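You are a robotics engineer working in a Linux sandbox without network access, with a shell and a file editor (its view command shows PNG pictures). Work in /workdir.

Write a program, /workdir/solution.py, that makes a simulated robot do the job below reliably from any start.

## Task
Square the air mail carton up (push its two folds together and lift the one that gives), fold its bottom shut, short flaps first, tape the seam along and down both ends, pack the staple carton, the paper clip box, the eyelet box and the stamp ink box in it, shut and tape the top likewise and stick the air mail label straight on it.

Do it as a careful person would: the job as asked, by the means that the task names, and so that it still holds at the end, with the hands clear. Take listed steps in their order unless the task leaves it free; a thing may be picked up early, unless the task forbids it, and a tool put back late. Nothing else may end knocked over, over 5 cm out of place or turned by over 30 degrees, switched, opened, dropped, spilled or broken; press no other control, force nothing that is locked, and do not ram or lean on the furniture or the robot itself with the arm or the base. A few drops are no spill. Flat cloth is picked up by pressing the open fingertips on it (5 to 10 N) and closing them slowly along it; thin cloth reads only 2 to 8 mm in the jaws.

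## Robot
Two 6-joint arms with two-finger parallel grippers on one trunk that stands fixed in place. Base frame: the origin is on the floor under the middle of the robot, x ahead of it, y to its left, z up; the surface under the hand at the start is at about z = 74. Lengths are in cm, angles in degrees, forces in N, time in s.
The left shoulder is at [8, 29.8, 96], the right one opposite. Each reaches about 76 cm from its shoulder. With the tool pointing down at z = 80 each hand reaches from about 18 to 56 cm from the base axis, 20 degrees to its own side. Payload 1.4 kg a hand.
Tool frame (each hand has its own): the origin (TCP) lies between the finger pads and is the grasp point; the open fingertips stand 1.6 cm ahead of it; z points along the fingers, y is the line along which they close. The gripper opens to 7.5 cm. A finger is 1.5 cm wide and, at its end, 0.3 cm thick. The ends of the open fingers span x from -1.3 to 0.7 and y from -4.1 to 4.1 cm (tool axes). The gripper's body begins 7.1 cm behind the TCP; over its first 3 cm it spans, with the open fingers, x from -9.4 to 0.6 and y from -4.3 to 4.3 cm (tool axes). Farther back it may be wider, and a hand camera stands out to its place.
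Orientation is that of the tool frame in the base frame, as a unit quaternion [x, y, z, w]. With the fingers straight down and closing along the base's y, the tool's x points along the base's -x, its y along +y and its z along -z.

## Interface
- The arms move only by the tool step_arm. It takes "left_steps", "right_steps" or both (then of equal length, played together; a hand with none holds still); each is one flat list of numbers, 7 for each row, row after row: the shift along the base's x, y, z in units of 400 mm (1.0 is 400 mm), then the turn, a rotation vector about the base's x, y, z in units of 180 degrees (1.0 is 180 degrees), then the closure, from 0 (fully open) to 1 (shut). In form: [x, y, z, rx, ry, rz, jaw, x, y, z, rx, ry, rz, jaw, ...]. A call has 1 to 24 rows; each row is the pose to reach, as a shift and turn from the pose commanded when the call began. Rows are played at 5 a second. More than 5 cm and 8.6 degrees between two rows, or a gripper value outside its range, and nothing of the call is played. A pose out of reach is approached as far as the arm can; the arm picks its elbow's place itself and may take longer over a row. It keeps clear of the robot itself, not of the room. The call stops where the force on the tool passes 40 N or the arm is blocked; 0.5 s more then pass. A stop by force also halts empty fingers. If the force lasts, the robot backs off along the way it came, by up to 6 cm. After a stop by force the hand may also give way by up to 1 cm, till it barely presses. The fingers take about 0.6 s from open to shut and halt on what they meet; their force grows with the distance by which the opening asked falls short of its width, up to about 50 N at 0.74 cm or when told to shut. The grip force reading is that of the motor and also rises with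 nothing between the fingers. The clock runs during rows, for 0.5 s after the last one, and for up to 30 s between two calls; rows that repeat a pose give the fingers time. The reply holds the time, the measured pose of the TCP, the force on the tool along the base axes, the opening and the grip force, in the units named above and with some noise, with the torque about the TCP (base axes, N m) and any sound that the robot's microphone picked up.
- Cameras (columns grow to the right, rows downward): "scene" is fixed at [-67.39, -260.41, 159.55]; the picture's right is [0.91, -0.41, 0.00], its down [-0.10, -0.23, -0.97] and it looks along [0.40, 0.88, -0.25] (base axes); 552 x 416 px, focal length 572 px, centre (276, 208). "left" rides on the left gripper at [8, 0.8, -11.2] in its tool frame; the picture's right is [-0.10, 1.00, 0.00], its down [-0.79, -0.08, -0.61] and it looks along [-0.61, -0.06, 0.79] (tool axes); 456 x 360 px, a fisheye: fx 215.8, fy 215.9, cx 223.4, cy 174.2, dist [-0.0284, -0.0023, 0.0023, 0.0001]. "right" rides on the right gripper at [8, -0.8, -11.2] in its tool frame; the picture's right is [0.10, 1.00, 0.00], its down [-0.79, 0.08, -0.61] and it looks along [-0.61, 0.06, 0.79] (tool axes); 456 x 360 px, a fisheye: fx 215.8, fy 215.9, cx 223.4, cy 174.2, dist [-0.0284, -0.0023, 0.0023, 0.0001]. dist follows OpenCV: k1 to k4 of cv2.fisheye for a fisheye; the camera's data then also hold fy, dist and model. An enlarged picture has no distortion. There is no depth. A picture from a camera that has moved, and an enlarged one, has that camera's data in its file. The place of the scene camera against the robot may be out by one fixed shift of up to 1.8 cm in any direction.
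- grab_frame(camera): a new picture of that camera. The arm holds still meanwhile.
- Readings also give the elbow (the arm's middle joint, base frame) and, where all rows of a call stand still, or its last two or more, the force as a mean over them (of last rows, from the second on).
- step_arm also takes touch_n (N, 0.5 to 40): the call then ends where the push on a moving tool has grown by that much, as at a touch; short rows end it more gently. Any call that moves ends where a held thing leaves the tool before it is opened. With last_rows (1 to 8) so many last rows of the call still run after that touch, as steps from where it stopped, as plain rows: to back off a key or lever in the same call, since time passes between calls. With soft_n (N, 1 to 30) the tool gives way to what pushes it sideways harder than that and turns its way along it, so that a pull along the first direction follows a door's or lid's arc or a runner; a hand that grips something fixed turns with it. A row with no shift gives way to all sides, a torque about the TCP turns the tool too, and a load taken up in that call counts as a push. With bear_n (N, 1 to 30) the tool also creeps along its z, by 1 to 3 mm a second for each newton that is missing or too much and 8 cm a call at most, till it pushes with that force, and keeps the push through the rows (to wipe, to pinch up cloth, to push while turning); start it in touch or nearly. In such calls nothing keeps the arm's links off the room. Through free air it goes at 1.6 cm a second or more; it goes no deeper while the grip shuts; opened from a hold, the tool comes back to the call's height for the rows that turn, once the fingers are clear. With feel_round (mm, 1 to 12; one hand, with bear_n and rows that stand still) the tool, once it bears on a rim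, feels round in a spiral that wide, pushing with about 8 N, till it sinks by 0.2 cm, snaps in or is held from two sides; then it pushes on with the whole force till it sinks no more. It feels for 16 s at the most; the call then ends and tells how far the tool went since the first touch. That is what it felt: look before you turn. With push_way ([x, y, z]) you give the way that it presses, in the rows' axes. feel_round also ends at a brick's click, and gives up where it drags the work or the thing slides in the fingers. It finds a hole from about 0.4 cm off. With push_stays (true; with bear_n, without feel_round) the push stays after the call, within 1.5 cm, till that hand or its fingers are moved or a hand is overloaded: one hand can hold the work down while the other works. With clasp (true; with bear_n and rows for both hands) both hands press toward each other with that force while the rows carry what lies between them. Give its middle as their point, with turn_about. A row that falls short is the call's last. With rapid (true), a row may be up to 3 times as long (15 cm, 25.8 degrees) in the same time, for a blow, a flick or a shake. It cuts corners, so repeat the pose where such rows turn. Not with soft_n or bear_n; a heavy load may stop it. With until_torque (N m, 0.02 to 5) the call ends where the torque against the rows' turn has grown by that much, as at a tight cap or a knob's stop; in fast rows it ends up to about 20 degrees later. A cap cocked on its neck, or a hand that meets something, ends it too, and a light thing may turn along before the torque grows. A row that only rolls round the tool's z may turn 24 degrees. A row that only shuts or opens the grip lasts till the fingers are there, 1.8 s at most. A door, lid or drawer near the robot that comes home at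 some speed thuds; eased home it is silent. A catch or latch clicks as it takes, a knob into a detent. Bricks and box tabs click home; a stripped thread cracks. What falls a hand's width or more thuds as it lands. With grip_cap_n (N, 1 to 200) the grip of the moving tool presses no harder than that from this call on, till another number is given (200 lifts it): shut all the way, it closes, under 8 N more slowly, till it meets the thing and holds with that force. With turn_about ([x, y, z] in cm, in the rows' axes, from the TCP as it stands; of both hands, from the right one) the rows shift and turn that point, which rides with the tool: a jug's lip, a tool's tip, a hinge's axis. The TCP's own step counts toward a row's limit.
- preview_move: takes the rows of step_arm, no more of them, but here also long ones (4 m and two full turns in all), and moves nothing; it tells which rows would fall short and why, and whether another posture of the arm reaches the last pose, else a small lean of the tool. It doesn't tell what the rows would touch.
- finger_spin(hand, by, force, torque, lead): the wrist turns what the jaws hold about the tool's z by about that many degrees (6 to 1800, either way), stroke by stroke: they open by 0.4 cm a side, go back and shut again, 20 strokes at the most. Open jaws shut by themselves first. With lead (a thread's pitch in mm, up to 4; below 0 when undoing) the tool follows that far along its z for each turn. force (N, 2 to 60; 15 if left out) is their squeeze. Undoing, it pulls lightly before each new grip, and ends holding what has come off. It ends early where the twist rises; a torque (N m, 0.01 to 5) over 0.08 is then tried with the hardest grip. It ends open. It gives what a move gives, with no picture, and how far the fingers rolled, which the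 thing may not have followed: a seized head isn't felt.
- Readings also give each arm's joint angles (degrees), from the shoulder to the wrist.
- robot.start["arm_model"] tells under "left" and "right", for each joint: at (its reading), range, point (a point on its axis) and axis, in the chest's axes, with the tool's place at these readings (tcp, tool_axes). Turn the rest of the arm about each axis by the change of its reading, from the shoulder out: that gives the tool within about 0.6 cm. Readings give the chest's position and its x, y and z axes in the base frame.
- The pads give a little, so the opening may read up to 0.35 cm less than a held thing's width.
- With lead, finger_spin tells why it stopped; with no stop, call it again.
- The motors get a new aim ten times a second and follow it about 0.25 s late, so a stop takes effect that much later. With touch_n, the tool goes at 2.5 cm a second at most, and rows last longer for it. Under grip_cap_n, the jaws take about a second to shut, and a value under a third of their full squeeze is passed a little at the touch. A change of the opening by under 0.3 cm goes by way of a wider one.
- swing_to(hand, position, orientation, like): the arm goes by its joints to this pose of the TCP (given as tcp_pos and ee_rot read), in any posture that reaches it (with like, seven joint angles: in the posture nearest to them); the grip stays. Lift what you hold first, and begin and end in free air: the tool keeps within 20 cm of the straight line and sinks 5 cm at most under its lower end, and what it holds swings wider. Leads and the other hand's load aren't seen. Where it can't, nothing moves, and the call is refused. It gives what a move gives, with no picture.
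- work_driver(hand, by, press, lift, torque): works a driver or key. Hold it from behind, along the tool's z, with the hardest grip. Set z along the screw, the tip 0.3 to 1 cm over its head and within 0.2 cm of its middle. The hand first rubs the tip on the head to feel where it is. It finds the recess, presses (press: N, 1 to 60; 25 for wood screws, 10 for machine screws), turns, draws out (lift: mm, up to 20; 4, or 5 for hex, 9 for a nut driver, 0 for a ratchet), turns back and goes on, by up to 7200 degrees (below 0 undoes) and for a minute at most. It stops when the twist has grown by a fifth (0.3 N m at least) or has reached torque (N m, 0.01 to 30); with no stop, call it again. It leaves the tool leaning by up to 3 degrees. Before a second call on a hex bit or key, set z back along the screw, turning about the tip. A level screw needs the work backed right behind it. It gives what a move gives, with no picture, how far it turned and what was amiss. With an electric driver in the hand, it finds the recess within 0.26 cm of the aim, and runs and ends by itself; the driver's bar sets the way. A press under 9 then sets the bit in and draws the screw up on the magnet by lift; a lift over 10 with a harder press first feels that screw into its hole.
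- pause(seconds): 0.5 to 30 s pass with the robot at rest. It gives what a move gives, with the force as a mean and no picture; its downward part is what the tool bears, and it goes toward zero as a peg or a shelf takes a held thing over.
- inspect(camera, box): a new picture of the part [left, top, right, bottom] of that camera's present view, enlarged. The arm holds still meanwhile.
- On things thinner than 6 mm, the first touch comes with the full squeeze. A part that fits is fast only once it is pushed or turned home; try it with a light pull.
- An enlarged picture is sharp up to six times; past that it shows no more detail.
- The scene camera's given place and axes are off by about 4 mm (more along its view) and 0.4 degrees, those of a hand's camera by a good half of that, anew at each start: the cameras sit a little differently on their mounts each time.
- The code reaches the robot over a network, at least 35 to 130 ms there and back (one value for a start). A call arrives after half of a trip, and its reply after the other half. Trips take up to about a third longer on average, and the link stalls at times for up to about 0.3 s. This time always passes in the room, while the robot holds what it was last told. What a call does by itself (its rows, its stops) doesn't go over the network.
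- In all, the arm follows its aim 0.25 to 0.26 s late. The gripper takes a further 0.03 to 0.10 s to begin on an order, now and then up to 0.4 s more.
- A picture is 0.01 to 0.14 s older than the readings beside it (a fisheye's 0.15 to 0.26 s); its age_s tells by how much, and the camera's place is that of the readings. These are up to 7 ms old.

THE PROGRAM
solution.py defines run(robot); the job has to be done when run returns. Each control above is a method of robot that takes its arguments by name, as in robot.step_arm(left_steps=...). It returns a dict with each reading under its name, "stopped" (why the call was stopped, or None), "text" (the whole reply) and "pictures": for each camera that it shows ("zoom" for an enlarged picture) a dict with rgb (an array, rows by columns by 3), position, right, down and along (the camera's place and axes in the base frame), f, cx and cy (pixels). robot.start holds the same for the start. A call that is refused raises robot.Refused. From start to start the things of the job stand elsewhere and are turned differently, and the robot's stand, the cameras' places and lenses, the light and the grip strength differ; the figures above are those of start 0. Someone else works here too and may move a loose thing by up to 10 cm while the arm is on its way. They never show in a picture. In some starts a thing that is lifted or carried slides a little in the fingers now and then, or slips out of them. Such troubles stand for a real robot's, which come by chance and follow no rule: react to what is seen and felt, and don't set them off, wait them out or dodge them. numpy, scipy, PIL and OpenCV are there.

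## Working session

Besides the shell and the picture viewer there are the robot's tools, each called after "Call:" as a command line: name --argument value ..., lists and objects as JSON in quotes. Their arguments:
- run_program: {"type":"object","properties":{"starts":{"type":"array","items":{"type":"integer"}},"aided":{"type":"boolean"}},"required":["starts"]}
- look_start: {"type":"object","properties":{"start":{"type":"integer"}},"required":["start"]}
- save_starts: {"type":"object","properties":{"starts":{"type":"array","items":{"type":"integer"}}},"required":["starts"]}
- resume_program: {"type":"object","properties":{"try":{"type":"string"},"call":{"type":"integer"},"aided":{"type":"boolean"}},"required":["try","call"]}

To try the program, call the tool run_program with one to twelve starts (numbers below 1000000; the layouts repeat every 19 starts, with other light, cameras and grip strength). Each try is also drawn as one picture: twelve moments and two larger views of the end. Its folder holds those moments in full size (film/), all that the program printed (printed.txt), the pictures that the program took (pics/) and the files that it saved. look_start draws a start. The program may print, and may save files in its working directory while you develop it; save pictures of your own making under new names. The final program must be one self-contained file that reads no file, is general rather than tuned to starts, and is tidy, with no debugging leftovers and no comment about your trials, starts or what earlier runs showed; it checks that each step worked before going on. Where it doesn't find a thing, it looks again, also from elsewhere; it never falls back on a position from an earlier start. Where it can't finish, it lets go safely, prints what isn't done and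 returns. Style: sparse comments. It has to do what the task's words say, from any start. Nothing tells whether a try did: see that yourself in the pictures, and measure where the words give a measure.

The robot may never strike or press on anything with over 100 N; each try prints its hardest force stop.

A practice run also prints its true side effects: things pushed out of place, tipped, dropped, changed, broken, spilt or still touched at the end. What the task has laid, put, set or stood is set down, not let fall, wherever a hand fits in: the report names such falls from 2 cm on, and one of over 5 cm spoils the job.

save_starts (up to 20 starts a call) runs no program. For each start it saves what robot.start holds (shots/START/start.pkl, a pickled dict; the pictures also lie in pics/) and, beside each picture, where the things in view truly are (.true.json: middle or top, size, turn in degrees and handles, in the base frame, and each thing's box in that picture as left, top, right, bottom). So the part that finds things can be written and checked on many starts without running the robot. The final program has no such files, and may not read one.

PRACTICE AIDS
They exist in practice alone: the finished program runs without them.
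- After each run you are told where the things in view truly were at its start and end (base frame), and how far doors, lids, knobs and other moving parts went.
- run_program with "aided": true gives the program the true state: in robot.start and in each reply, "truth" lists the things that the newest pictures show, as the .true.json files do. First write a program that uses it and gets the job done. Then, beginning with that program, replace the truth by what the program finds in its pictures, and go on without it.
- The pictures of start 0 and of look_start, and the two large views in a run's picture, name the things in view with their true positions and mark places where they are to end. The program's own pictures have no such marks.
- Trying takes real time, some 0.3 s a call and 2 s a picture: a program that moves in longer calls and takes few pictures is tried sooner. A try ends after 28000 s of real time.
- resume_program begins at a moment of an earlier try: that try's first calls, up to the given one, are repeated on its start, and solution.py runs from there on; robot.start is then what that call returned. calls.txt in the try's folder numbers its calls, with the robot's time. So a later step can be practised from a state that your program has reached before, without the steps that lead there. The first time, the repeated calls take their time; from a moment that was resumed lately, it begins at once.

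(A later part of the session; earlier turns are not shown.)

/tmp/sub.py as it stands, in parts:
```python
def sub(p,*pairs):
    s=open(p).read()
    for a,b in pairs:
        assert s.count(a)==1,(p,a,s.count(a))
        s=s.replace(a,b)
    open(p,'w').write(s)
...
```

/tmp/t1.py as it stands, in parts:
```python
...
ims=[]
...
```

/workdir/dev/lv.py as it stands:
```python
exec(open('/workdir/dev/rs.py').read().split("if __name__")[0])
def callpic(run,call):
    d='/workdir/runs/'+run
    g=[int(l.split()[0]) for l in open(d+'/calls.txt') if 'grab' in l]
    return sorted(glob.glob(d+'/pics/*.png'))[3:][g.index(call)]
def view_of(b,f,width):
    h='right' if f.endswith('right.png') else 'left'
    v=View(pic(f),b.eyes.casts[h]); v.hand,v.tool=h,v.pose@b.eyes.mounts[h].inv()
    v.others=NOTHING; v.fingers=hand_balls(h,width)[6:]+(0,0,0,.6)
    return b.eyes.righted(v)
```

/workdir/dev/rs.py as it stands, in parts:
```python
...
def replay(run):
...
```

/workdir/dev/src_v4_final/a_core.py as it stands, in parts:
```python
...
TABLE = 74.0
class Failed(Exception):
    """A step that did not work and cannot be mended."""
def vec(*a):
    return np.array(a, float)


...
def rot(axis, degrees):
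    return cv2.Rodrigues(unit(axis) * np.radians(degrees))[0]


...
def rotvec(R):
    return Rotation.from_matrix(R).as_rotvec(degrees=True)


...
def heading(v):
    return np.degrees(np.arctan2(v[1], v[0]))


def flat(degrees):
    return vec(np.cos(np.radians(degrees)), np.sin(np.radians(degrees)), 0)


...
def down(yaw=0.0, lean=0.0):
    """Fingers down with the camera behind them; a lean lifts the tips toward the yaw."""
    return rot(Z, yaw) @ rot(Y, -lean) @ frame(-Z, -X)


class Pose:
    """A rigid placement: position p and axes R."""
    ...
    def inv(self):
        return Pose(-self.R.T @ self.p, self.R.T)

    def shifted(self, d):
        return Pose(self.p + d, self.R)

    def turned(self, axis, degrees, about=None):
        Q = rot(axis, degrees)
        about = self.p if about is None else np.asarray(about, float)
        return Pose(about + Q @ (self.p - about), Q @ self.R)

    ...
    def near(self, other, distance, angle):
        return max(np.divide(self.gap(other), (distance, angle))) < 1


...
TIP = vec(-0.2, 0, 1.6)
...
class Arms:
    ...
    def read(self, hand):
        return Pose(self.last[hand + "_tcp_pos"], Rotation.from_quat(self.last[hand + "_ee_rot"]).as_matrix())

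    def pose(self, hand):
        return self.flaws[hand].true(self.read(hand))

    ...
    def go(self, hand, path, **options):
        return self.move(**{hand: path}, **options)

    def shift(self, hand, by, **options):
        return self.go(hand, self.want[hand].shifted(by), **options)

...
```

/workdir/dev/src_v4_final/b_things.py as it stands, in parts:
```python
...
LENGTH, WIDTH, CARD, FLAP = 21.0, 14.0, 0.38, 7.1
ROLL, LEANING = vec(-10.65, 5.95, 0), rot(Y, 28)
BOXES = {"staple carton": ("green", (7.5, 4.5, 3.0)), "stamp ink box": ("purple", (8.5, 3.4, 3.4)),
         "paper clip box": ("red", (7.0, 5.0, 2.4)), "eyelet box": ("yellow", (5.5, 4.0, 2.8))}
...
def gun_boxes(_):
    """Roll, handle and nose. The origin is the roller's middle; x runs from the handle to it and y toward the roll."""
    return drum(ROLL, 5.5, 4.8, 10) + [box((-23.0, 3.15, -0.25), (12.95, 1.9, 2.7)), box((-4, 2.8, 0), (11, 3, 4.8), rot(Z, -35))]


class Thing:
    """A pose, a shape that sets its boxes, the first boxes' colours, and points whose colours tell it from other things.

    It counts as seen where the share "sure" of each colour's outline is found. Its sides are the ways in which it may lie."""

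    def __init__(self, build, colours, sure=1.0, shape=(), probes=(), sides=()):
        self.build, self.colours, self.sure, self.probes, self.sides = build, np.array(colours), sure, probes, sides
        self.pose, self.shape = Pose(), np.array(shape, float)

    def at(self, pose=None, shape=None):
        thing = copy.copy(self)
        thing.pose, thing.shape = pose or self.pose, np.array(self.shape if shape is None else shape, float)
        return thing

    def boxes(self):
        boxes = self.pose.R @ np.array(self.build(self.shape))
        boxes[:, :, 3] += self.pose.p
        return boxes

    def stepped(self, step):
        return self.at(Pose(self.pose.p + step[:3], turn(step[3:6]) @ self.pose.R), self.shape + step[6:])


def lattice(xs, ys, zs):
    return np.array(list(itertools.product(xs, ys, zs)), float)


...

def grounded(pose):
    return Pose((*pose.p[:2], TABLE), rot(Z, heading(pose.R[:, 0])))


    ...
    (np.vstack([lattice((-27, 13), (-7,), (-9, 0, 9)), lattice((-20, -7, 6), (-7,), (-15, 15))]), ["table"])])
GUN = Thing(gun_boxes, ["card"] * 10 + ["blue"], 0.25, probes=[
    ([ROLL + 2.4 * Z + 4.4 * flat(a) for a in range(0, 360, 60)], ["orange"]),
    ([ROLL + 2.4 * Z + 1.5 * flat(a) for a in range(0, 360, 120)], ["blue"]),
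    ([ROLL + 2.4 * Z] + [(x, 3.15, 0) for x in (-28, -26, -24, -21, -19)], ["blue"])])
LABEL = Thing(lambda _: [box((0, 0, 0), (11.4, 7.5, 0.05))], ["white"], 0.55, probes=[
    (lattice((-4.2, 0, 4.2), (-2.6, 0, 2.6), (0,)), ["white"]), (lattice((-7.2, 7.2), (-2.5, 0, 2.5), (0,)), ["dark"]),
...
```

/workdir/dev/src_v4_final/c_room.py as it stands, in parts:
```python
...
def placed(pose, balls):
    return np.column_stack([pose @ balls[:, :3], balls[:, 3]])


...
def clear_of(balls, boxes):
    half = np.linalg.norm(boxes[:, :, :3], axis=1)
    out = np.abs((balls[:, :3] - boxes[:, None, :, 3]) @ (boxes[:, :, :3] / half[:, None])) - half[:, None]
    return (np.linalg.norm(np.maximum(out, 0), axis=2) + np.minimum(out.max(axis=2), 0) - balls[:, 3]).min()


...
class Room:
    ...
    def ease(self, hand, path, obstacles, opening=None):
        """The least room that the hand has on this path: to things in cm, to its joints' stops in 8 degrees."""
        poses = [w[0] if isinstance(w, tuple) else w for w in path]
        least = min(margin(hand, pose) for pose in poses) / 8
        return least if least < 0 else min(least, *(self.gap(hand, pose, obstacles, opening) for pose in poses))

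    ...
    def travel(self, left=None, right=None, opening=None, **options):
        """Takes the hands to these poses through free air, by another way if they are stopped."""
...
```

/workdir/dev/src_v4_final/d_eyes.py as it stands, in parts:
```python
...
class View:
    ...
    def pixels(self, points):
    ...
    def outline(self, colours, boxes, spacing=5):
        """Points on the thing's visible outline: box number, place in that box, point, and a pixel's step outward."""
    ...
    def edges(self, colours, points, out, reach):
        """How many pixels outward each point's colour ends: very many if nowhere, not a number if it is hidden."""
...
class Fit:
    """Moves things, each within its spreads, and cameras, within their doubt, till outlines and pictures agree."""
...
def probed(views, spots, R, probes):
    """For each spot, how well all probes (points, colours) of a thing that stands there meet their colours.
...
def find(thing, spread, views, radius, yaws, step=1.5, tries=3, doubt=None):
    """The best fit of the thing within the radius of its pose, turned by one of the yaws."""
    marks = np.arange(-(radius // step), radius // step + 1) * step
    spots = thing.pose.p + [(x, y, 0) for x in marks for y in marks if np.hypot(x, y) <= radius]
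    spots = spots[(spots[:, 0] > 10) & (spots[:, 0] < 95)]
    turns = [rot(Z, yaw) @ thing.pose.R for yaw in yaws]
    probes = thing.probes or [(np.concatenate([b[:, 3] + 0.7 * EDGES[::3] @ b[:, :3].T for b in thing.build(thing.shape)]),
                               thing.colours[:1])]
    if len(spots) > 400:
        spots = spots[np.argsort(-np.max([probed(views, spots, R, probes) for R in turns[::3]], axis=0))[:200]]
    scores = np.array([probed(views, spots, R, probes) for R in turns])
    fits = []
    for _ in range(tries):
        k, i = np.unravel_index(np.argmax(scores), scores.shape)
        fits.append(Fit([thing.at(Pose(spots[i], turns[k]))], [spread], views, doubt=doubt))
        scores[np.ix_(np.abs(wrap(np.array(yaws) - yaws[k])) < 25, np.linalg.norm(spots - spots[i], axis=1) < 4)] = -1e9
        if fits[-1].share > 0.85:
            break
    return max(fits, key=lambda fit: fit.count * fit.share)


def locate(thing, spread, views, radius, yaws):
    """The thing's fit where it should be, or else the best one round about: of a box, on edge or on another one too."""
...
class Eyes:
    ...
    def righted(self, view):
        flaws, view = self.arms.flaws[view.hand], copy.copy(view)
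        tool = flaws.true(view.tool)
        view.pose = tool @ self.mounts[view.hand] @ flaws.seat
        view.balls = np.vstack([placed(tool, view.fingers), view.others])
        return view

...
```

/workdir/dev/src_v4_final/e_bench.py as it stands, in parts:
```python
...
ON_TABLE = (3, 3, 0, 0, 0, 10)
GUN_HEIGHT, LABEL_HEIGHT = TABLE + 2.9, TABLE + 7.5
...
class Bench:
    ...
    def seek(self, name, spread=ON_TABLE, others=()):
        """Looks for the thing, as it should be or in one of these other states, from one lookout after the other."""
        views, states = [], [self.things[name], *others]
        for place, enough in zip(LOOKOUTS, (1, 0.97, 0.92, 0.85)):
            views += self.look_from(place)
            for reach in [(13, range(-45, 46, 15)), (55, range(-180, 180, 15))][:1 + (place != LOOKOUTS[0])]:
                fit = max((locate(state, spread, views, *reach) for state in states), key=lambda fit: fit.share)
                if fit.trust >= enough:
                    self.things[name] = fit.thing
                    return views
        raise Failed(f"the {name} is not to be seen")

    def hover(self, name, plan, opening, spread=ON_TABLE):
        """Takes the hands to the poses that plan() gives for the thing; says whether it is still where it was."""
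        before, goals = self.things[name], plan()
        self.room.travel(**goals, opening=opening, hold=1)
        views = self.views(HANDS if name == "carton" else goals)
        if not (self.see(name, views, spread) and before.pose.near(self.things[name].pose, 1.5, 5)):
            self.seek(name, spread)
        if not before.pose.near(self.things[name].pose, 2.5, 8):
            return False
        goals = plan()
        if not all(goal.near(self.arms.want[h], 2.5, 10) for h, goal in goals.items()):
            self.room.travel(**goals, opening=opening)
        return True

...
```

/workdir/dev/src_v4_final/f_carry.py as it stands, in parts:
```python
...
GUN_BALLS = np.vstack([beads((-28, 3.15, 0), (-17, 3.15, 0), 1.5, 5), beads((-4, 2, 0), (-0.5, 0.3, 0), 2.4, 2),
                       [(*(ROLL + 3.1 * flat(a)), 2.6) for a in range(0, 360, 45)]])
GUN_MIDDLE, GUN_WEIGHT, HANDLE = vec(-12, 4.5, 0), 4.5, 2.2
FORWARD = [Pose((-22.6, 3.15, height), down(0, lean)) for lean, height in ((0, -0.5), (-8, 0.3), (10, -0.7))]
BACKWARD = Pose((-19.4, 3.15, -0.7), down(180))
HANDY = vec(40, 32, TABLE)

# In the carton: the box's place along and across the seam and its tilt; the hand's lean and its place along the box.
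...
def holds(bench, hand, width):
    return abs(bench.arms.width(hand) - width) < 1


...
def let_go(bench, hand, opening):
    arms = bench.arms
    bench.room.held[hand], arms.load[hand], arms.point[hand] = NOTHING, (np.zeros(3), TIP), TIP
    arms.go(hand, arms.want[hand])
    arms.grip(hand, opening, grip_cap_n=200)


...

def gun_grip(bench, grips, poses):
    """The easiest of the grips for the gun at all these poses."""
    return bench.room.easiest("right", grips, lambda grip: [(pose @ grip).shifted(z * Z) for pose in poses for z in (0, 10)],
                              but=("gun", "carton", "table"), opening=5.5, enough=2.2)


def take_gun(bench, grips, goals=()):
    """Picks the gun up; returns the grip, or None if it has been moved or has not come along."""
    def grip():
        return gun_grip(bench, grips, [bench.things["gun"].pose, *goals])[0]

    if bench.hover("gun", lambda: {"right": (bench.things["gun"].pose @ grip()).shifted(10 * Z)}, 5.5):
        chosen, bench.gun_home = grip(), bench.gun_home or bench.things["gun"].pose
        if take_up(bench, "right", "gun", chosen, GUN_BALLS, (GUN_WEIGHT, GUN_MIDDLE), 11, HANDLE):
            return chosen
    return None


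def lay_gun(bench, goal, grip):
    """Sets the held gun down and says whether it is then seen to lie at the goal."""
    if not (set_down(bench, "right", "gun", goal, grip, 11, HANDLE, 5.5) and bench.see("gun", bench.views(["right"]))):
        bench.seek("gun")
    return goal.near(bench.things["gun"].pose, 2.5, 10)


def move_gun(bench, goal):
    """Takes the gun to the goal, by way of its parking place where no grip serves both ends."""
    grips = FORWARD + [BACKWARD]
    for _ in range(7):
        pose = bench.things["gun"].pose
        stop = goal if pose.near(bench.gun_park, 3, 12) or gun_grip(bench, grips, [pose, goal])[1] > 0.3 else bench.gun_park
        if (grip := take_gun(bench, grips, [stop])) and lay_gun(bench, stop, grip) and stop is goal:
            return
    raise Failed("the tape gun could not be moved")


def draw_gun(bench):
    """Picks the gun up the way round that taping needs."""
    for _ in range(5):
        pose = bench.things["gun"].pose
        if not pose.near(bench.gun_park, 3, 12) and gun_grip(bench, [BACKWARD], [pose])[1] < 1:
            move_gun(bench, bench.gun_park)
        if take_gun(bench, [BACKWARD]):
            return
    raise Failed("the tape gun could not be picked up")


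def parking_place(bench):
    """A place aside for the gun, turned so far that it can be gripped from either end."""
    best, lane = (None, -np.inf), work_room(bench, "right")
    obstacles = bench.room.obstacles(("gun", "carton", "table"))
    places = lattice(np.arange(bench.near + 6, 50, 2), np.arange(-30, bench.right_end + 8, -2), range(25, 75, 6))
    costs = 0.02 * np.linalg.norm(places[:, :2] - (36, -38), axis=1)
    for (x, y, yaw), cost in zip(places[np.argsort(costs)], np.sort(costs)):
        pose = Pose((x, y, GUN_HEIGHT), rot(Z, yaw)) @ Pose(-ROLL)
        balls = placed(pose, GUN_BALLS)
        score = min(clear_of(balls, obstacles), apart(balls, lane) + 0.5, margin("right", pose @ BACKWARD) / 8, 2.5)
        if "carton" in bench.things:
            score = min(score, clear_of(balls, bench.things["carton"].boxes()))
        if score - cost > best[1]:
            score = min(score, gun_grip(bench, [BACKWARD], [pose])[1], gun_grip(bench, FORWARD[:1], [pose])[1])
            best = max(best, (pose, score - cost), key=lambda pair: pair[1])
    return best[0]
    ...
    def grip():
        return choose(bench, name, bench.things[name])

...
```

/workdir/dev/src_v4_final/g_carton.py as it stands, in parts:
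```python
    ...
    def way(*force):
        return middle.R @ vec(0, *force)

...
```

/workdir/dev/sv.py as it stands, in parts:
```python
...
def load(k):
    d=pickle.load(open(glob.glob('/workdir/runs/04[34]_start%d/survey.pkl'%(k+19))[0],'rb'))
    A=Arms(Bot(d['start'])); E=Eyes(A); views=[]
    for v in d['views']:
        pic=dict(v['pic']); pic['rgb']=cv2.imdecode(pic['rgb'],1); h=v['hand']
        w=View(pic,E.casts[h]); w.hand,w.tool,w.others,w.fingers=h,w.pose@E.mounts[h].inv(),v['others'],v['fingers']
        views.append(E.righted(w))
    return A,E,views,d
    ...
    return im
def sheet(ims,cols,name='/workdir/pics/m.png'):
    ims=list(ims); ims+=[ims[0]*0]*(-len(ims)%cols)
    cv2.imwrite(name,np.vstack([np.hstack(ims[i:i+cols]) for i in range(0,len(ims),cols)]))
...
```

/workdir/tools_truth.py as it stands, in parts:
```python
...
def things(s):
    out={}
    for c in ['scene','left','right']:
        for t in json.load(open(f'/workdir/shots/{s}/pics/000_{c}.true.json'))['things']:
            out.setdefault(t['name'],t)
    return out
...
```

```bash
cd /workdir && cat > /tmp/e2.py <<'E'
exec(open('/tmp/sub.py').read())
sub('src/b_things.py',
('''class Thing:
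    """A pose''','''def overturned_boxes(_):
    """The gun with its plate up, in axes that have the handle where it is on the gun the right way up."""
    return [np.column_stack([OVER.R @ part[:, :3], OVER @ part[:, 3]]) for part in gun_boxes(_)]


class Thing:
    """A pose'''),
('''ROLL, LEANING = vec(-10.65, 5.95, 0), rot(Y, 28)
''','''ROLL, LEANING, OVER = vec(-10.65, 5.95, 0), rot(Y, 28), Pose((0, 6.3, -0.4), rot(X, 180))
'''),
('''LABEL = Thing(''','''OVERTURNED = Thing(overturned_boxes, GUN.colours, 0.4, probes=[
    ([OVER @ (ROLL - 2.4 * Z + 4.6 * flat(a)) for a in range(30, 151, 30)], ["orange"]),
    ([(x, 3.15, 0) for x in (-28, -26, -24, -21, -19)], ["blue"])])
LABEL = Thing('''),
('''def grounded(''','''def overturned(gun):
    return gun.build is overturned_boxes


def grounded('''))
E
python3 /tmp/e2.py; sed -n 1,20p dev/sv.py | cut -c1-200; sed -n 108,126p src/z_dev.py; cat > dev/g1.py <<'E'
exec(open('/workdir/dev/lv.py').read())
run='069_start225'; b=replay(run); g=b.FS[-1].things[1]; print(g.pose.p, heading(g.pose.R[:,0]))
def draw(v,t,k=1.5):
    im=cv2.resize(v.rgb[:,:,::-1],None,fx=k,fy=k)
    w,l,p,o=v.outline(t.colours,t.boxes())
    for q in v.pixels(p): cv2.circle(im,(int(q[0]*k),int(q[1]*k)),1,(0,0,255),-1)
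    return im
views=[]; ims=[]
for calls in ((45,46),(64,65),(67,68),(70,71),(73,74)):
    if calls[0]==64: views=[]
    views+=[view_of(b,callpic(run,c),0.0) for c in calls]
    for reach in [(13, range(-45, 46, 15)), (55, range(-180, 180, 15))]:
        for nm,T in (('up',GUN),('over',OVERTURNED)):
            f=locate(T.at(Pose((42,-38,GUN_HEIGHT),rot(Z,40))),ON_TABLE,views,*reach)
            print(calls,reach[0],nm,f.thing.pose.p.round(1),round(heading(f.thing.pose.R[:,0])),'share %.2f n %d'%(f.share,f.count))
    if calls[0] in (64,67,70): ims.append(draw(views[-1],f.thing)[:330,:400])
v=view_of(b,callpic(run,76),5.5); ims.append(draw(v,f.thing)[:330,:400])
cv2.imwrite('/workdir/pics/m.png',np.hstack(ims))
E
python3 dev/g1.py
```

```text
import sys,glob,pickle,time
for f in sorted(glob.glob('/workdir/src/[a-y]*.py')): exec(compile(open(f).read(),f,'exec'))
np.set_printoptions(precision=2,suppress=True,linewidth=220)
def true_things(T):
    out={}
    t=T['inside']; y=t['yaw']
    R=np.column_stack([flat(y+180),Z,flat(y+90)])
    out['carton']=CARTON.at(Pose(vec(*t['top'][:2],74.38+7)+4.5*flat(y+90),R),[T['left wall']['now']]+[0]*8)
    t=T['blue tape gun']; R=rot(Z,t['yaw']); out['gun']=GUN.at(Pose(vec(*t['centre'])+R@vec(14.25,-5.3,0),R))
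    t=T['air mail label']; out['label']=LABEL.at(Pose(t['centre'],rot(Z,t['yaw']+90)))
    for n in BOXES:
        if n in T: t=T[n]; out[n]=small_box(n).at(Pose((*t['centre'][:2],74),rot(Z,t['yaw'])))
    return out
class Bot:
    def __init__(s,start): s.start=start
def load(k):
    d=pickle.load(open(glob.glob('/workdir/runs/04[34]_start%d/survey.pkl'%(k+19))[0],'rb'))
    A=Arms(Bot(d['start'])); E=Eyes(A); views=[]
    for v in d['views']:
        pic=dict(v['pic']); pic['rgb']=cv2.imdecode(pic['rgb'],1); h=v['hand']


def draw(v, things, reach=4, k=1.5):
    im = cv2.resize(v.rgb.astype(np.uint8)[:, :, ::-1], None, fx=k, fy=k, interpolation=cv2.INTER_CUBIC)
    for t in things:
        w, l, P, o = v.outline(t.colours, t.boxes(), 5)
        if not len(w): continue
        for p, x in zip(v.pixels(P), v.edges(t.colours[w], P, o, reach)):
            cv2.circle(im, tuple(int(a) for a in ((p + .5) * k - .5) * 16), 14, (0, 255, 0) if abs(x) < 1.5 else (255, 0, 255) if np.isnan(x) else (0, 0, 255) if x > 99 else (0, 255, 255), -1, cv2.LINE_AA, 4)
    return im


def keep(tag, views, things):
    n = BENCH[0].arms.robot.n
    cv2.imwrite("v_%03d_%s.jpg" % (n, tag), np.hstack([draw(v, things) for v in views[-2:]]))
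    pickle.dump(pack(dict(views=[dict(lens=dict(v.lens, rgb=cv2.imencode(".jpg", v.rgb, (1, 97))[1]), pose=v.pose, balls=v.balls, hand=v.hand, cast=BENCH[0].eyes.casts[v.hand]) for v in views],
                          things=[(t.pose, t.shape) for t in things], truth=BENCH[0].arms.robot.fresh)), open("v_%03d_%s.pkl" % (n, tag), "wb"))


[ 58.24 -31.3   76.9 ] 5.429183792376609
(45, 46) 13 up [ 58.6 -36.5  76.9] 6 share 0.75 n 108
(45, 46) 13 over [ 50.8 -34.3  76.9] 15 share 0.17 n 31
(45, 46) 55 up [ 58.6 -36.6  76.9] 6 share 0.74 n 107
(45, 46) 55 over [ 57.2 -27.2  76.9] 26 share 0.24 n 71
(64, 65) 13 up [ 59.2 -44.   76.9] 19 share 0.14 n 46
(64, 65) 13 over [ 54.9 -33.6  76.9] 43 share 0.14 n 19
(64, 65) 55 up [ 59.2 -44.   76.9] 19 share 0.14 n 46
(64, 65) 55 over [ 51.6 -30.4  76.9] 51 share 0.14 n 21
(67, 68) 13 up [ 59.1 -44.8  76.9] 17 share 0.08 n 72
(67, 68) 13 over [ 55.  -33.7  76.9] 43 share 0.12 n 28
(67, 68) 55 up [ 58.6 -54.5  76.9] -4 share 0.21 n 92
(67, 68) 55 over [ 59.1 -30.8  76.9] 45 share 0.14 n 35
(70, 71) 13 up [ 59.3 -44.7  76.9] 17 share 0.07 n 76
(70, 71) 13 over [ 50.9 -30.3  76.9] 53 share 0.09 n 33
(70, 71) 55 up [ 58.7 -54.4  76.9] -4 share 0.18 n 126
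(70, 71) 55 over [ 60.5 -32.4  76.9] 40 share 0.13 n 52
(73, 74) 13 up [ 58.9 -45.   76.9] 17 share 0.11 n 103
(73, 74) 13 over [ 51.3 -30.5  76.9] 51 share 0.13 n 45
(73, 74) 55 up [ 58.5 -54.4  76.9] -5 share 0.21 n 143
(73, 74) 55 over [ 58.9 -30.9  76.9] 45 share 0.11 n 60
```

View /workdir/pics/m.png

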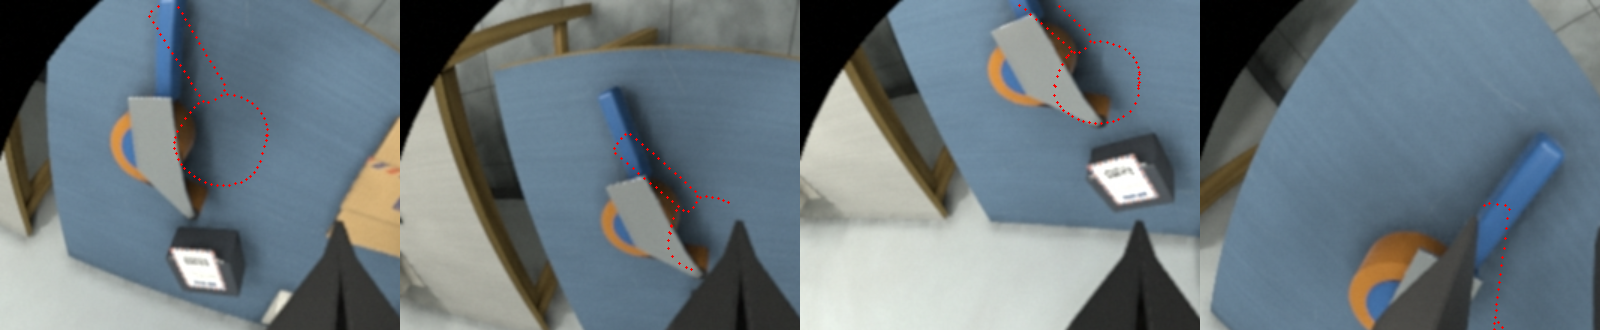

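```bash
cd /workdir && cat > dev/g2.py <<'E'
exec(open('/workdir/dev/lv.py').read())
run='069_start225'; b=replay(run)
def draw(v,t,k=2):
    im=cv2.resize(v.rgb[:,:,::-1],None,fx=k,fy=k)
    w,l,p,o=v.outline(t.colours,t.boxes())
    for q,x in zip(v.pixels(p),v.edges(t.colours[w],p,o,4)): cv2.circle(im,(int(q[0]*k),int(q[1]*k)),2,(0,255,0) if abs(x)<1.5 else (0,0,255),-1)
    for pts,c in t.probes:
        for q in v.pixels(t.pose@np.array(pts)): cv2.circle(im,(int(q[0]*k),int(q[1]*k)),2,(255,0,255),-1)
    return im
views=[view_of(b,callpic(run,c),0.0) for c in (65,68,71)]+[view_of(b,callpic(run,76),5.5)]
best=None
for sp in (ON_TABLE,(3,3,1,8,8,10)):
  for x,y,yaw in lattice((56,59),(-52,-56,-60),(-8,0,8)):
    f=Fit([OVERTURNED.at(Pose((x,y,GUN_HEIGHT),rot(Z,yaw)))],[sp],views)
    if best is None or f.count>best.count: best=f
  f=best; print(f.thing.pose.p,rotvec(f.thing.pose.R),f.share,f.count,[probed(views,f.thing.pose.p[None],f.thing.pose.R,[p]) for p in OVERTURNED.probes])
cv2.imwrite('/workdir/pics/m.png',np.hstack([draw(v,f.thing)[:420,40:520] for v in views]))
E
python3 dev/g2.py
```

```text
[ 58.87 -44.97  76.9 ] [ 0.   -0.   17.75] 0.6055045871559633 177 [array([3.95]), array([2.5])]
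[ 58.87 -44.9   77.4 ] [-0.54 -3.95 18.4 ] 0.6882352941176471 205 [array([3.92]), array([2.51])]
```

View /workdir/pics/m.png

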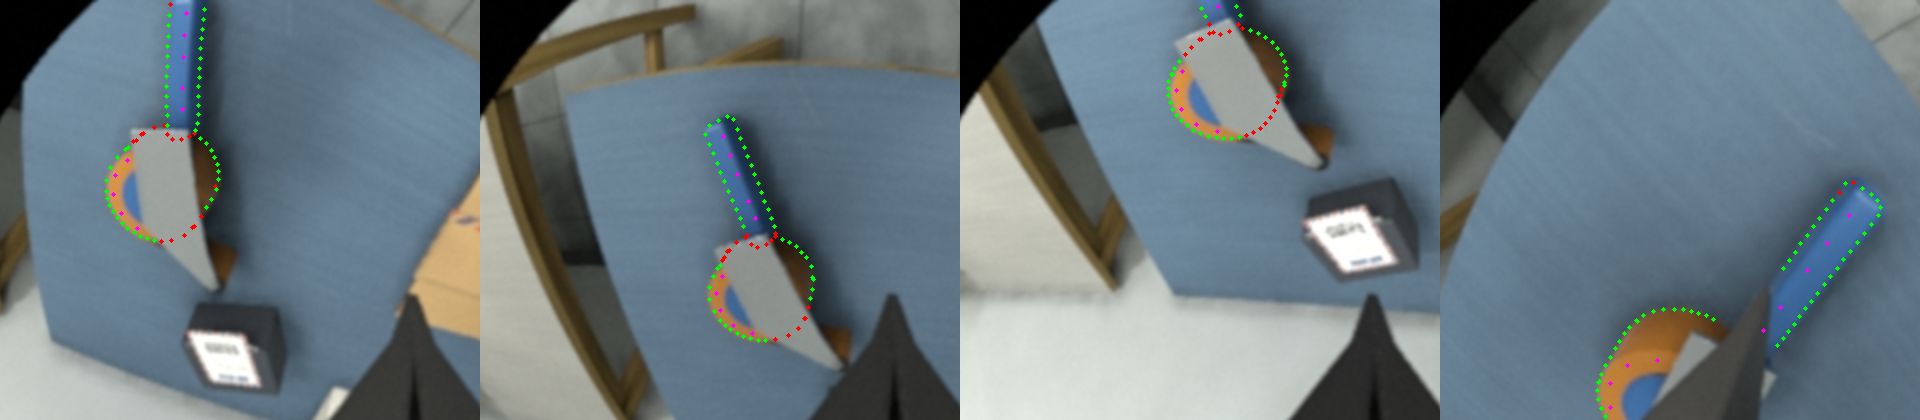

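```bash
cd /workdir && cat > /tmp/e3.py <<'E'
exec(open('/tmp/sub.py').read())
sub('src/b_things.py',
('''Pose((0, 6.3, -0.4), rot(X, 180))''','''Pose((0, 6.3, 0.1), rot(Y, -4) @ rot(X, 180))'''),
('''    ([(x, 3.15, 0) for x in (-28, -26, -24, -21, -19)], ["blue"])])
LABEL''','''    (OVER @ [ROLL + (0, 2.9, -2.4), *lattice((-28, -26, -24, -21, -19), (3.15,), (0,))], ["blue"])])
LABEL'''),
('''    ([OVER @ (ROLL - 2.4 * Z + 4.6 * flat(a)) for a in range(30, 151, 30)], ["orange"]),''',
'''    (OVER @ [ROLL - 2.4 * Z + 4.6 * flat(a) for a in range(30, 151, 30)], ["orange"]),'''))
sub('src/e_bench.py',
('''        views, states = [], [self.things[name], *others]
''','''        views, states = [], [self.things[name], *others]
        if name == "gun":
            states = [side.at(states[0].pose) for side in (GUN, OVERTURNED)]
'''),
('''        if not before.pose.near(self.things[name].pose, 2.5, 8):
            return False
''','''        if not before.pose.near(self.things[name].pose, 2.5, 8) or overturned(before) != overturned(self.things[name]):
            return False
'''))
sub('src/f_carry.py',
('''HANDY = vec(40, 32, TABLE)
''','''HILT, NOSE, HANDY = vec(-24.8, 3.15, -0.6), vec(1.2, 0, -2.9), vec(40, 32, TABLE)
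'''),
('''def gun_grip(bench, grips, poses):''','''def gun_body(gun):
    """The gun's balls, and its weight with the place of its middle."""
    side = OVER if overturned(gun) else Pose()
    return placed(side, GUN_BALLS), (GUN_WEIGHT, side @ GUN_MIDDLE)


def gun_grip(bench, grips, poses):'''),
('''chosen, GUN_BALLS, (GUN_WEIGHT, GUN_MIDDLE), 11, HANDLE):''','''chosen, *gun_body(bench.things["gun"]), 11, HANDLE):'''),
('''    return goal.near(bench.things["gun"].pose, 2.5, 10)


''','''    return goal.near(bench.things["gun"].pose, 2.5, 10)


def reared(pose, share):
    return pose.turned(pose.R[:, 1], 55 * share, pose @ NOSE)


def rearing(pose, roll):
    """The hand's way with the handle's end, as the gun rears up on its nose till it lies along the fingers."""
    return [Pose(reared(pose, share) @ HILT, pose.R @ down(0, 35 * share) @ rot(Z, roll)) for share in np.linspace(0, 1, 6)]


def turning_room(bench, pose):
    """The room that the gun and the hand have for turning it over at this pose."""
    obstacles = bench.room.obstacles(("gun", "table"))
    balls = placed(pose, np.vstack([GUN_BALLS, placed(OVER, GUN_BALLS)]))
    if (room := min(clear_of(balls, obstacles), balls[:, 0].min() - bench.near, balls[:, 1].min() - bench.right_end)) < 0:
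        return room
    ways = [rearing(pose, roll) for roll in (0, 180)]
    return min(room, bench.room.ease("right", [p for way in ways for p in (way[-1].shifted(6 * Z), way[0])], obstacles, 5.5))


def turning_place(bench):
    places = lattice(np.arange(bench.near + 9, 52, 2), np.arange(-22, bench.right_end + 8, -2), range(20, 130, 8))
    return max((Pose((x, y, GUN_HEIGHT), rot(Z, yaw)) @ Pose(-ROLL) for x, y, yaw in places),
               key=lambda pose: turning_room(bench, pose))


def turn_gun_over(bench):
    """Rears the gun up in a loose grip, rolls it round in a firm one and lowers it on its other side."""
    arms = bench.arms
    if not bench.hover("gun", lambda: {"right": rearing(bench.things["gun"].pose, 0)[0].shifted(10 * Z)}, 5.5):
        return
    gun = bench.things["gun"]
    (balls, (weight, middle)), rise, sink = gun_body(gun), rearing(gun.pose, 0), rearing(gun.pose, 180)[::-1]
    seat = rise[-1].inv() @ reared(gun.pose, 1)

    def squeeze(force):
        arms.grip("right", 0, grip_cap_n=force)
        return holds(bench, "right", HANDLE)

    if not arms.go("right", rise[0], speed=8, hold=1) and squeeze(10):
        if not arms.go("right", rise, speed=8, hold=1) and squeeze(200):
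            bench.room.held["right"], arms.load["right"] = placed(seat, balls), (weight * Z, seat @ middle)
            del bench.things["gun"]
            arms.shift("right", 6 * Z, speed=8)
            bench.room.travel(right=sink[0].shifted(6 * Z), speed=12, spin=30)
            bench.things["gun"] = gun
            if holds(bench, "right", HANDLE) and not arms.go("right", sink[0], speed=4, hold=1) and squeeze(10):
                arms.load["right"] = (np.zeros(3), TIP)
                arms.go("right", sink, speed=8, hold=1)
    let_go(bench, "right", 5.5)
    arms.shift("right", -10 * arms.want["right"].R[:, 2])
    bench.seek("gun")


def right_gun(bench):
    """Turns the gun back if it lies overturned, where there is room for that."""
    for _ in range(6):
        if not overturned(bench.things["gun"]):
            return
        place = turning_place(bench)
        if turning_room(bench, bench.things["gun"].pose) > min(turning_room(bench, place), 2) - 1:
            turn_gun_over(bench)
        elif grip := take_gun(bench, FORWARD + [BACKWARD], [place]):
            lay_gun(bench, place, grip)
    raise Failed("the tape gun could not be turned the right way up")


'''),
('''    for _ in range(7):
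        pose = bench.things["gun"].pose
''','''    for _ in range(7):
        right_gun(bench)
        pose = bench.things["gun"].pose
'''),
('''lay_gun(bench, stop, grip) and stop is goal:
            return
''','''lay_gun(bench, stop, grip) and stop is goal:
            if not overturned(bench.things["gun"]):
                return
'''),
('''    for _ in range(5):
        pose = bench.things["gun"].pose
''','''    for _ in range(5):
        right_gun(bench)
        pose = bench.things["gun"].pose
'''))
E
python3 /tmp/e3.py; sed -i 's/^    if calls\[0\] in.*//; s/^v=view_of.*//; s/^cv2.imwrite.*//' dev/g1.py; python3 dev/g1.py; sed -n 50,90p dev/dry.py | cut -c1-220
```

```text
[ 58.24 -31.3   76.9 ] 5.429183792376609
(45, 46) 13 up [ 58.6 -36.5  76.9] 6 share 0.75 n 108
(45, 46) 13 over [ 57.4 -27.6  76.9] 26 share 0.33 n 73
(45, 46) 55 up [ 58.6 -36.6  76.9] 6 share 0.74 n 107
(45, 46) 55 over [ 54.2 -22.7  76.9] 38 share 0.20 n 30
(64, 65) 13 up [ 59.2 -44.   76.9] 19 share 0.14 n 46
(64, 65) 13 over [ 54.4 -32.2  76.9] 48 share 0.14 n 20
(64, 65) 55 up [ 59.2 -44.   76.9] 19 share 0.14 n 46
(64, 65) 55 over [ 50.7 -29.6  76.9] 59 share 0.12 n 16
(67, 68) 13 up [ 59.1 -44.8  76.9] 17 share 0.08 n 72
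(67, 68) 13 over [ 59.2 -44.1  76.9] 20 share 0.30 n 97
(67, 68) 55 up [ 58.6 -54.5  76.9] -4 share 0.21 n 92
(67, 68) 55 over [ 59.9 -32.2  76.9] 44 share 0.16 n 42
(70, 71) 13 up [ 59.3 -44.7  76.9] 17 share 0.07 n 76
(70, 71) 13 over [ 54.7 -32.7  76.9] 47 share 0.09 n 30
(70, 71) 55 up [ 58.7 -54.4  76.9] -4 share 0.18 n 126
(70, 71) 55 over [ 59.  -44.8  76.9] 18 share 0.59 n 177
(73, 74) 13 up [ 58.9 -45.   76.9] 17 share 0.11 n 103
(73, 74) 13 over [ 51.3 -30.5  76.9] 53 share 0.13 n 47
(73, 74) 55 up [ 58.5 -54.4  76.9] -5 share 0.21 n 143
(73, 74) 55 over [ 58.9 -44.8  76.9] 18 share 0.57 n 211
    while g.f_code.co_name in ('see','seek','hover','<genexpr>'): g=g.f_back
    if n<(60 if len(thing.colours)==12 else 25): worst[g.f_code.co_name,'sees']=min(worst.get((g.f_code.co_name,'sees'),999),n)
    return f
def view(s,h,held=NOTHING):
    r=s.arms.robot; r.t+=.1; r.n+=1; r.pics=getattr(r,'pics',0)+1
    v=copy.copy([w for w in V if w.hand==h][0]); tool=s.arms.want[h]; v.pose=tool@s.mounts[h]
    v.balls=np.vstack([placed(tool,hand_balls(h,round(s.arms.opening[h],1))[6:]+(0,0,0,.6)),np.vstack([arm_balls(OTHER[h],s.arms.want[OTHER[h]],s.arms.opening[OTHER[h]]),held])+(0,0,0,1)])
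    return v
Eyes.view=view
holds=lambda bench,hand,width: True
sits_well=lambda *a: True
probed=lambda *a: [0]
def check_flaps(bench,pair):
    bench.look_from(LOOKOUTS[0]); return flaps(bench,pair)
_n=[0]
def in_carton(*a):
    _n[0]+=1; return _n[0]%2==0
seat_in_hand=lambda b: BACKWARD
def taped(b):
    b.look_from(LOOKOUTS[0]); return True
class Fit:
    sure=True; share=1.; count=1
    def __init__(s,t,*a): s.thing=t[0]
_tp=taping_place
def taping_place(b):
    p=_tp(b); INFO.append('tape'+fmt((*p.p[:2],heading(p.R[:,0])),0)); return p
_lp=label_plan
def label_plan(b):
    r=_lp(b); g,_,lid=r; INFO.append('label skew %.0f pitch %.0f hd %.0f'%(np.degrees(np.arcsin(g.R[1,2])),np.degrees(np.arcsin(abs(g.R[0,1]))),heading(lid.R[:,0]))); return r
INFO=[]
if os.path.exists('/workdir/dev/dry_patch.py'): exec(open('/workdir/dev/dry_patch.py').read())
exec(open('/workdir/dev/synth.py').read())
for k in map(int,sys.argv[2:]):
    A,E,V,d,F=load2(k%19); bot=Fake(d['start']); b=BENCH[0]=Bench(bot); worst.clear(); INFO.clear(); t0=time.process_time()
    for n,(p,s) in F.items(): b.things[n]=(FLAT_CARTON if n=='carton' else KINDS[n]).at(p)
    if k>=100:
        T,tv=synth(k,F); b.things.update(T); f_=lambda p:'%.0f,%.0f,%.0f'%(*p.p[:2],heading(p.R[:,0]))
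        INFO.append('\n    near %d cy %d cart %s gun %s lab %s post %s boxes %s\n   '%(tv.near,tv.cy,f_(flat_middle(b)),f_(T['gun'].pose@Pose((-14.25,5.3,0))),f_(T['label'].pose),f_(T['poster'].pose),' '.join(f_(T[n].pos
    b.map_table([tv] if k>=100 else V[:8]); b.arms.want=dict(HOME); msg=''
    try:
        for words,step in STEPS[1:int(sys.argv[1])+1]: step(b)
```

```bash
cd /workdir && cat > dev/g3.py <<'E'
exec(open('/workdir/dev/lv.py').read())
run='069_start225'; b=replay(run)
views=[]
for calls in ((64,65),(67,68)):
    views+=[view_of(b,callpic(run,c),0.0) for c in calls]
    for p,y in (((58.9,-44.8),18),((58.5,-45.5),15),((54.4,-32.2),48),((59.9,-32.2),44)):
        P=Pose((*p,GUN_HEIGHT),rot(Z,y))
        print(calls,p,y,probed(views,P.p[None],P.R,OVERTURNED.probes),[[float(probed([v],P.p[None],P.R,[q])[0].round(2)) for q in OVERTURNED.probes] for v in views])
    _F=Fit.__init__
    def spy(s,t,*a,**k):
        _F(s,t,*a,**k); print('   try',t[0].pose.p,round(heading(t[0].pose.R[:,0])),probed(views,t[0].pose.p[None],t[0].pose.R,OVERTURNED.probes),'->',s.thing.pose.p,round(heading(s.thing.pose.R[:,0])),round(s.share,2),s.count)
    Fit.__init__=spy
    find(OVERTURNED.at(Pose((42,-38,GUN_HEIGHT),rot(Z,40))),ON_TABLE,views,55,range(-180,180,15))
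    Fit.__init__=_F
E
python3 dev/g3.py
```

```text
(64, 65) (58.9, -44.8) 18 [0.97] [[0.0, 0.83], [0.97, 1.0]]
(64, 65) (58.5, -45.5) 15 [0.51] [[0.0, 0.83], [0.51, 1.0]]
(64, 65) (54.4, -32.2) 48 [0.] [[0.0, 0.5], [0.0, 0.43]]
(64, 65) (59.9, -32.2) 44 [0.05] [[0.09, 0.49], [0.0, 0.5]]
   try [ 48.  -29.   76.9] 70 [0.53] -> [ 50.69 -29.63  76.9 ] 59 0.12 16
   try [ 43.5 -27.5  76.9] 85 [0.42] -> [ 43.64 -29.69  76.9 ] 78 0.09 12
   try [ 39.  -29.   76.9] 100 [0.29] -> [ 39.27 -29.57  76.9 ] 103 0.08 12
(67, 68) (58.9, -44.8) 18 [1.6] [[0.0, 0.83], [0.97, 1.0], [0.0, 0.0], [0.63, 1.0]]
(67, 68) (58.5, -45.5) 15 [0.87] [[0.0, 0.83], [0.51, 1.0], [0.0, 0.0], [0.4, 0.91]]
(67, 68) (54.4, -32.2) 48 [0.] [[0.0, 0.5], [0.0, 0.43], [0.02, 0.02], [0.0, 0.35]]
(67, 68) (59.9, -32.2) 44 [0.06] [[0.09, 0.49], [0.0, 0.5], [0.08, 0.17], [0.0, 0.5]]
   try [ 48.  -29.   76.9] 70 [0.44] -> [ 49.58 -29.62  76.9 ] 62 0.06 25
   try [ 43.5 -27.5  76.9] 85 [0.31] -> [ 42.21 -29.34  76.9 ] 91 0.04 15
   try [ 55.5 -32.   76.9] 55 [0.26] -> [ 59.92 -32.19  76.9 ] 44 0.16 42
```

```bash
cd /workdir && cat > /tmp/e4.py <<'E'
exec(open('/tmp/sub.py').read())
sub('src/b_things.py',
('''    It counts as seen where the share "sure" of each colour's outline is found. Its sides are the ways in which it may lie."""

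    def __init__(self, build, colours, sure=1.0, shape=(), probes=(), sides=()):
        self.build, self.colours, self.sure, self.probes, self.sides = build, np.array(colours), sure, probes, sides
        self.pose, self.shape = Pose(), np.array(shape, float)
''','''    It counts as seen where the share "sure" of each colour's outline is found. Its sides are the ways in which it may lie.
    A search turns it about its middle."""

    def __init__(self, build, colours, sure=1.0, shape=(), probes=(), sides=(), middle=(0, 0, 0)):
        self.build, self.colours, self.sure, self.probes, self.sides = build, np.array(colours), sure, probes, sides
        self.pose, self.shape, self.middle = Pose(), np.array(shape, float), vec(*middle)
'''),
('''["blue"], 0.25, probes=[''','''["blue"], 0.25, middle=ROLL, probes=['''),
('''GUN.colours, 0.4, probes=[''','''GUN.colours, 0.45, middle=OVER @ ROLL, probes=['''))
sub('src/d_eyes.py',
('''    spots = thing.pose.p + [(x, y, 0)''','''    spots = thing.pose @ thing.middle + [(x, y, 0)'''),
('''                               thing.colours[:1])]
''','''                               thing.colours[:1])]
    probes = [(points - thing.middle, colours) for points, colours in probes]
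'''),
('''thing.at(Pose(spots[i], turns[k]))''','''thing.at(Pose(spots[i], turns[k]) @ Pose(-thing.middle))'''))
E
python3 /tmp/e4.py; python3 dev/g1.py; cat > dev/g4.py <<'E'
# upright guns: survey replay, and the overturned model as a rival
exec(open('/workdir/dev/lv.py').read())
for run in sys.argv[1:]:
    b=replay(run); f=b.FS[-1]; g=f.things[1]; V=[b.eyes.righted(v) for v in b.V]
    out=[]
    for vs in (V[:2],V[:4],V[2:8],V[1:2]):
        out.append('%.2f/%.2f'%tuple(locate(T.at(g.pose.shifted((6,-5,0))),ON_TABLE,vs,55,range(-180,180,15)).share for T in (GUN,OVERTURNED)))
    print(run,'trust %.2f'%f.trust,(g.pose@(-14.25,5.3,0)).round(1),round(heading(g.pose.R[:,0])),'%.2f'%f.shares[1],*out,flush=True)
E
(python3 dev/g4.py 069_start22{4,6,7,8,9} 066_start21{2,3,4,5} > /tmp/a.txt &  python3 dev/g4.py 069_start23{0,1,2,3,4,5} 066_start21{6,7,8} > /tmp/b.txt; wait; cat /tmp/a.txt /tmp/b.txt)
```

```text
[ 58.24 -31.3   76.9 ] 5.434525279701313
(45, 46) 13 up [ 58.6 -36.5  76.9] 6 share 0.75 n 108
(45, 46) 13 over [ 57.1 -27.3  76.9] 29 share 0.29 n 51
(45, 46) 55 up [ 58.6 -36.5  76.9] 6 share 0.74 n 107
(45, 46) 55 over [ 54.2 -22.9  76.9] 37 share 0.20 n 30
(64, 65) 13 up [ 59.2 -44.   76.9] 19 share 0.13 n 45
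(64, 65) 13 over [ 52.8 -31.1  76.9] 55 share 0.13 n 19
(64, 65) 55 up [ 59.2 -44.   76.9] 19 share 0.13 n 45
(64, 65) 55 over [ 59.  -44.7  76.9] 19 share 0.58 n 82
(67, 68) 13 up [ 59.2 -44.1  76.9] 19 share 0.11 n 76
(67, 68) 13 over [ 54.7 -31.9  76.9] 51 share 0.14 n 30
(67, 68) 55 up [ 58.6 -54.4  76.9] -4 share 0.19 n 90
(67, 68) 55 over [ 59.  -44.9  76.9] 18 share 0.58 n 142
(70, 71) 13 up [ 59.3 -44.7  76.9] 17 share 0.08 n 78
(70, 71) 13 over [ 50.8 -30.2  76.9] 55 share 0.12 n 32
(70, 71) 55 up [ 58.6 -54.4  76.9] -4 share 0.17 n 123
(70, 71) 55 over [ 59.  -44.9  76.9] 18 share 0.59 n 177
(73, 74) 13 up [ 59.  -44.7  76.9] 17 share 0.09 n 96
(73, 74) 13 over [ 51.3 -30.4  76.9] 53 share 0.13 n 47
(73, 74) 55 up [ 58.4 -54.6  76.9] -5 share 0.18 n 141
(73, 74) 55 over [ 59.  -44.8  76.9] 18 share 0.56 n 204
069_start224 trust 1.31 [ 46.  -29.1  76.9] 0 0.69 0.81/0.17 0.81/0.12 0.69/0.28 0.81/0.09
069_start226 trust 1.25 [ 38.9 -30.6  76.9] 3 0.58 0.76/0.21 0.77/0.10 0.58/0.09 0.75/0.12
069_start227 trust 1.30 [ 48.7 -37.8  76.9] -5 0.68 0.74/0.18 0.79/0.14 0.72/0.11 0.30/0.13
069_start228 trust 1.30 [ 50.6 -36.2  76.9] 0 0.78 0.83/0.19 0.82/0.17 0.31/0.26 0.75/0.13
069_start229 trust 1.26 [ 29.7 -26.6  76.9] 10 0.59 0.77/0.10 0.76/0.10 0.51/0.47 0.83/0.13
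066_start212 trust 1.35 [ 44.6 -36.5  76.9] 9 0.72 0.75/0.24 0.80/0.08 0.74/0.35 0.67/0.15
066_start213 trust 1.35 [ 39.8 -21.7  76.9] 10 0.66 0.71/0.22 0.72/0.09 0.65/0.30 0.72/0.28
066_start214 trust 1.31 [ 34.7 -21.7  76.9] 26 0.54 0.63/0.06 0.67/0.12 0.61/0.34 0.67/0.17
066_start215 trust 1.34 [ 33.9 -30.4  76.9] 15 0.54 0.69/0.19 0.67/0.09 0.49/0.16 0.72/0.11
069_start230 trust 1.28 [ 53.3 -24.4  76.9] 11 0.74 0.77/0.19 0.79/0.19 0.70/0.16 0.79/0.17
069_start231 trust 1.33 [ 44.6 -36.5  76.9] 9 0.75 0.79/0.21 0.80/0.23 0.73/0.33 0.81/0.12
069_start232 trust 1.37 [ 39.8 -21.6  76.9] 10 0.71 0.72/0.22 0.73/0.20 0.66/0.34 0.77/0.27
069_start233 trust 1.31 [ 34.7 -21.8  76.9] 26 0.52 0.65/0.05 0.66/0.08 0.61/0.33 0.67/0.17
069_start234 trust 1.34 [ 33.9 -30.3  76.9] 15 0.52 0.71/0.08 0.71/0.09 0.46/0.11 0.74/0.13
069_start235 trust 1.32 [ 34.3 -27.6  76.9] 11 0.48 0.78/0.19 0.75/0.07 0.48/0.11 0.81/0.11
066_start216 trust 1.30 [ 34.3 -27.6  76.9] 11 0.49 0.79/0.08 0.74/0.15 0.50/0.11 0.81/0.12
066_start217 trust 1.35 [ 41.9 -29.2  76.9] -2 0.68 0.77/0.21 0.80/0.29 0.71/0.49 0.82/0.09
066_start218 trust 1.32 [ 52.2 -40.4  76.9] 0 0.68 0.69/0.12 0.75/0.21 0.76/0.01 0.48/0.35
```

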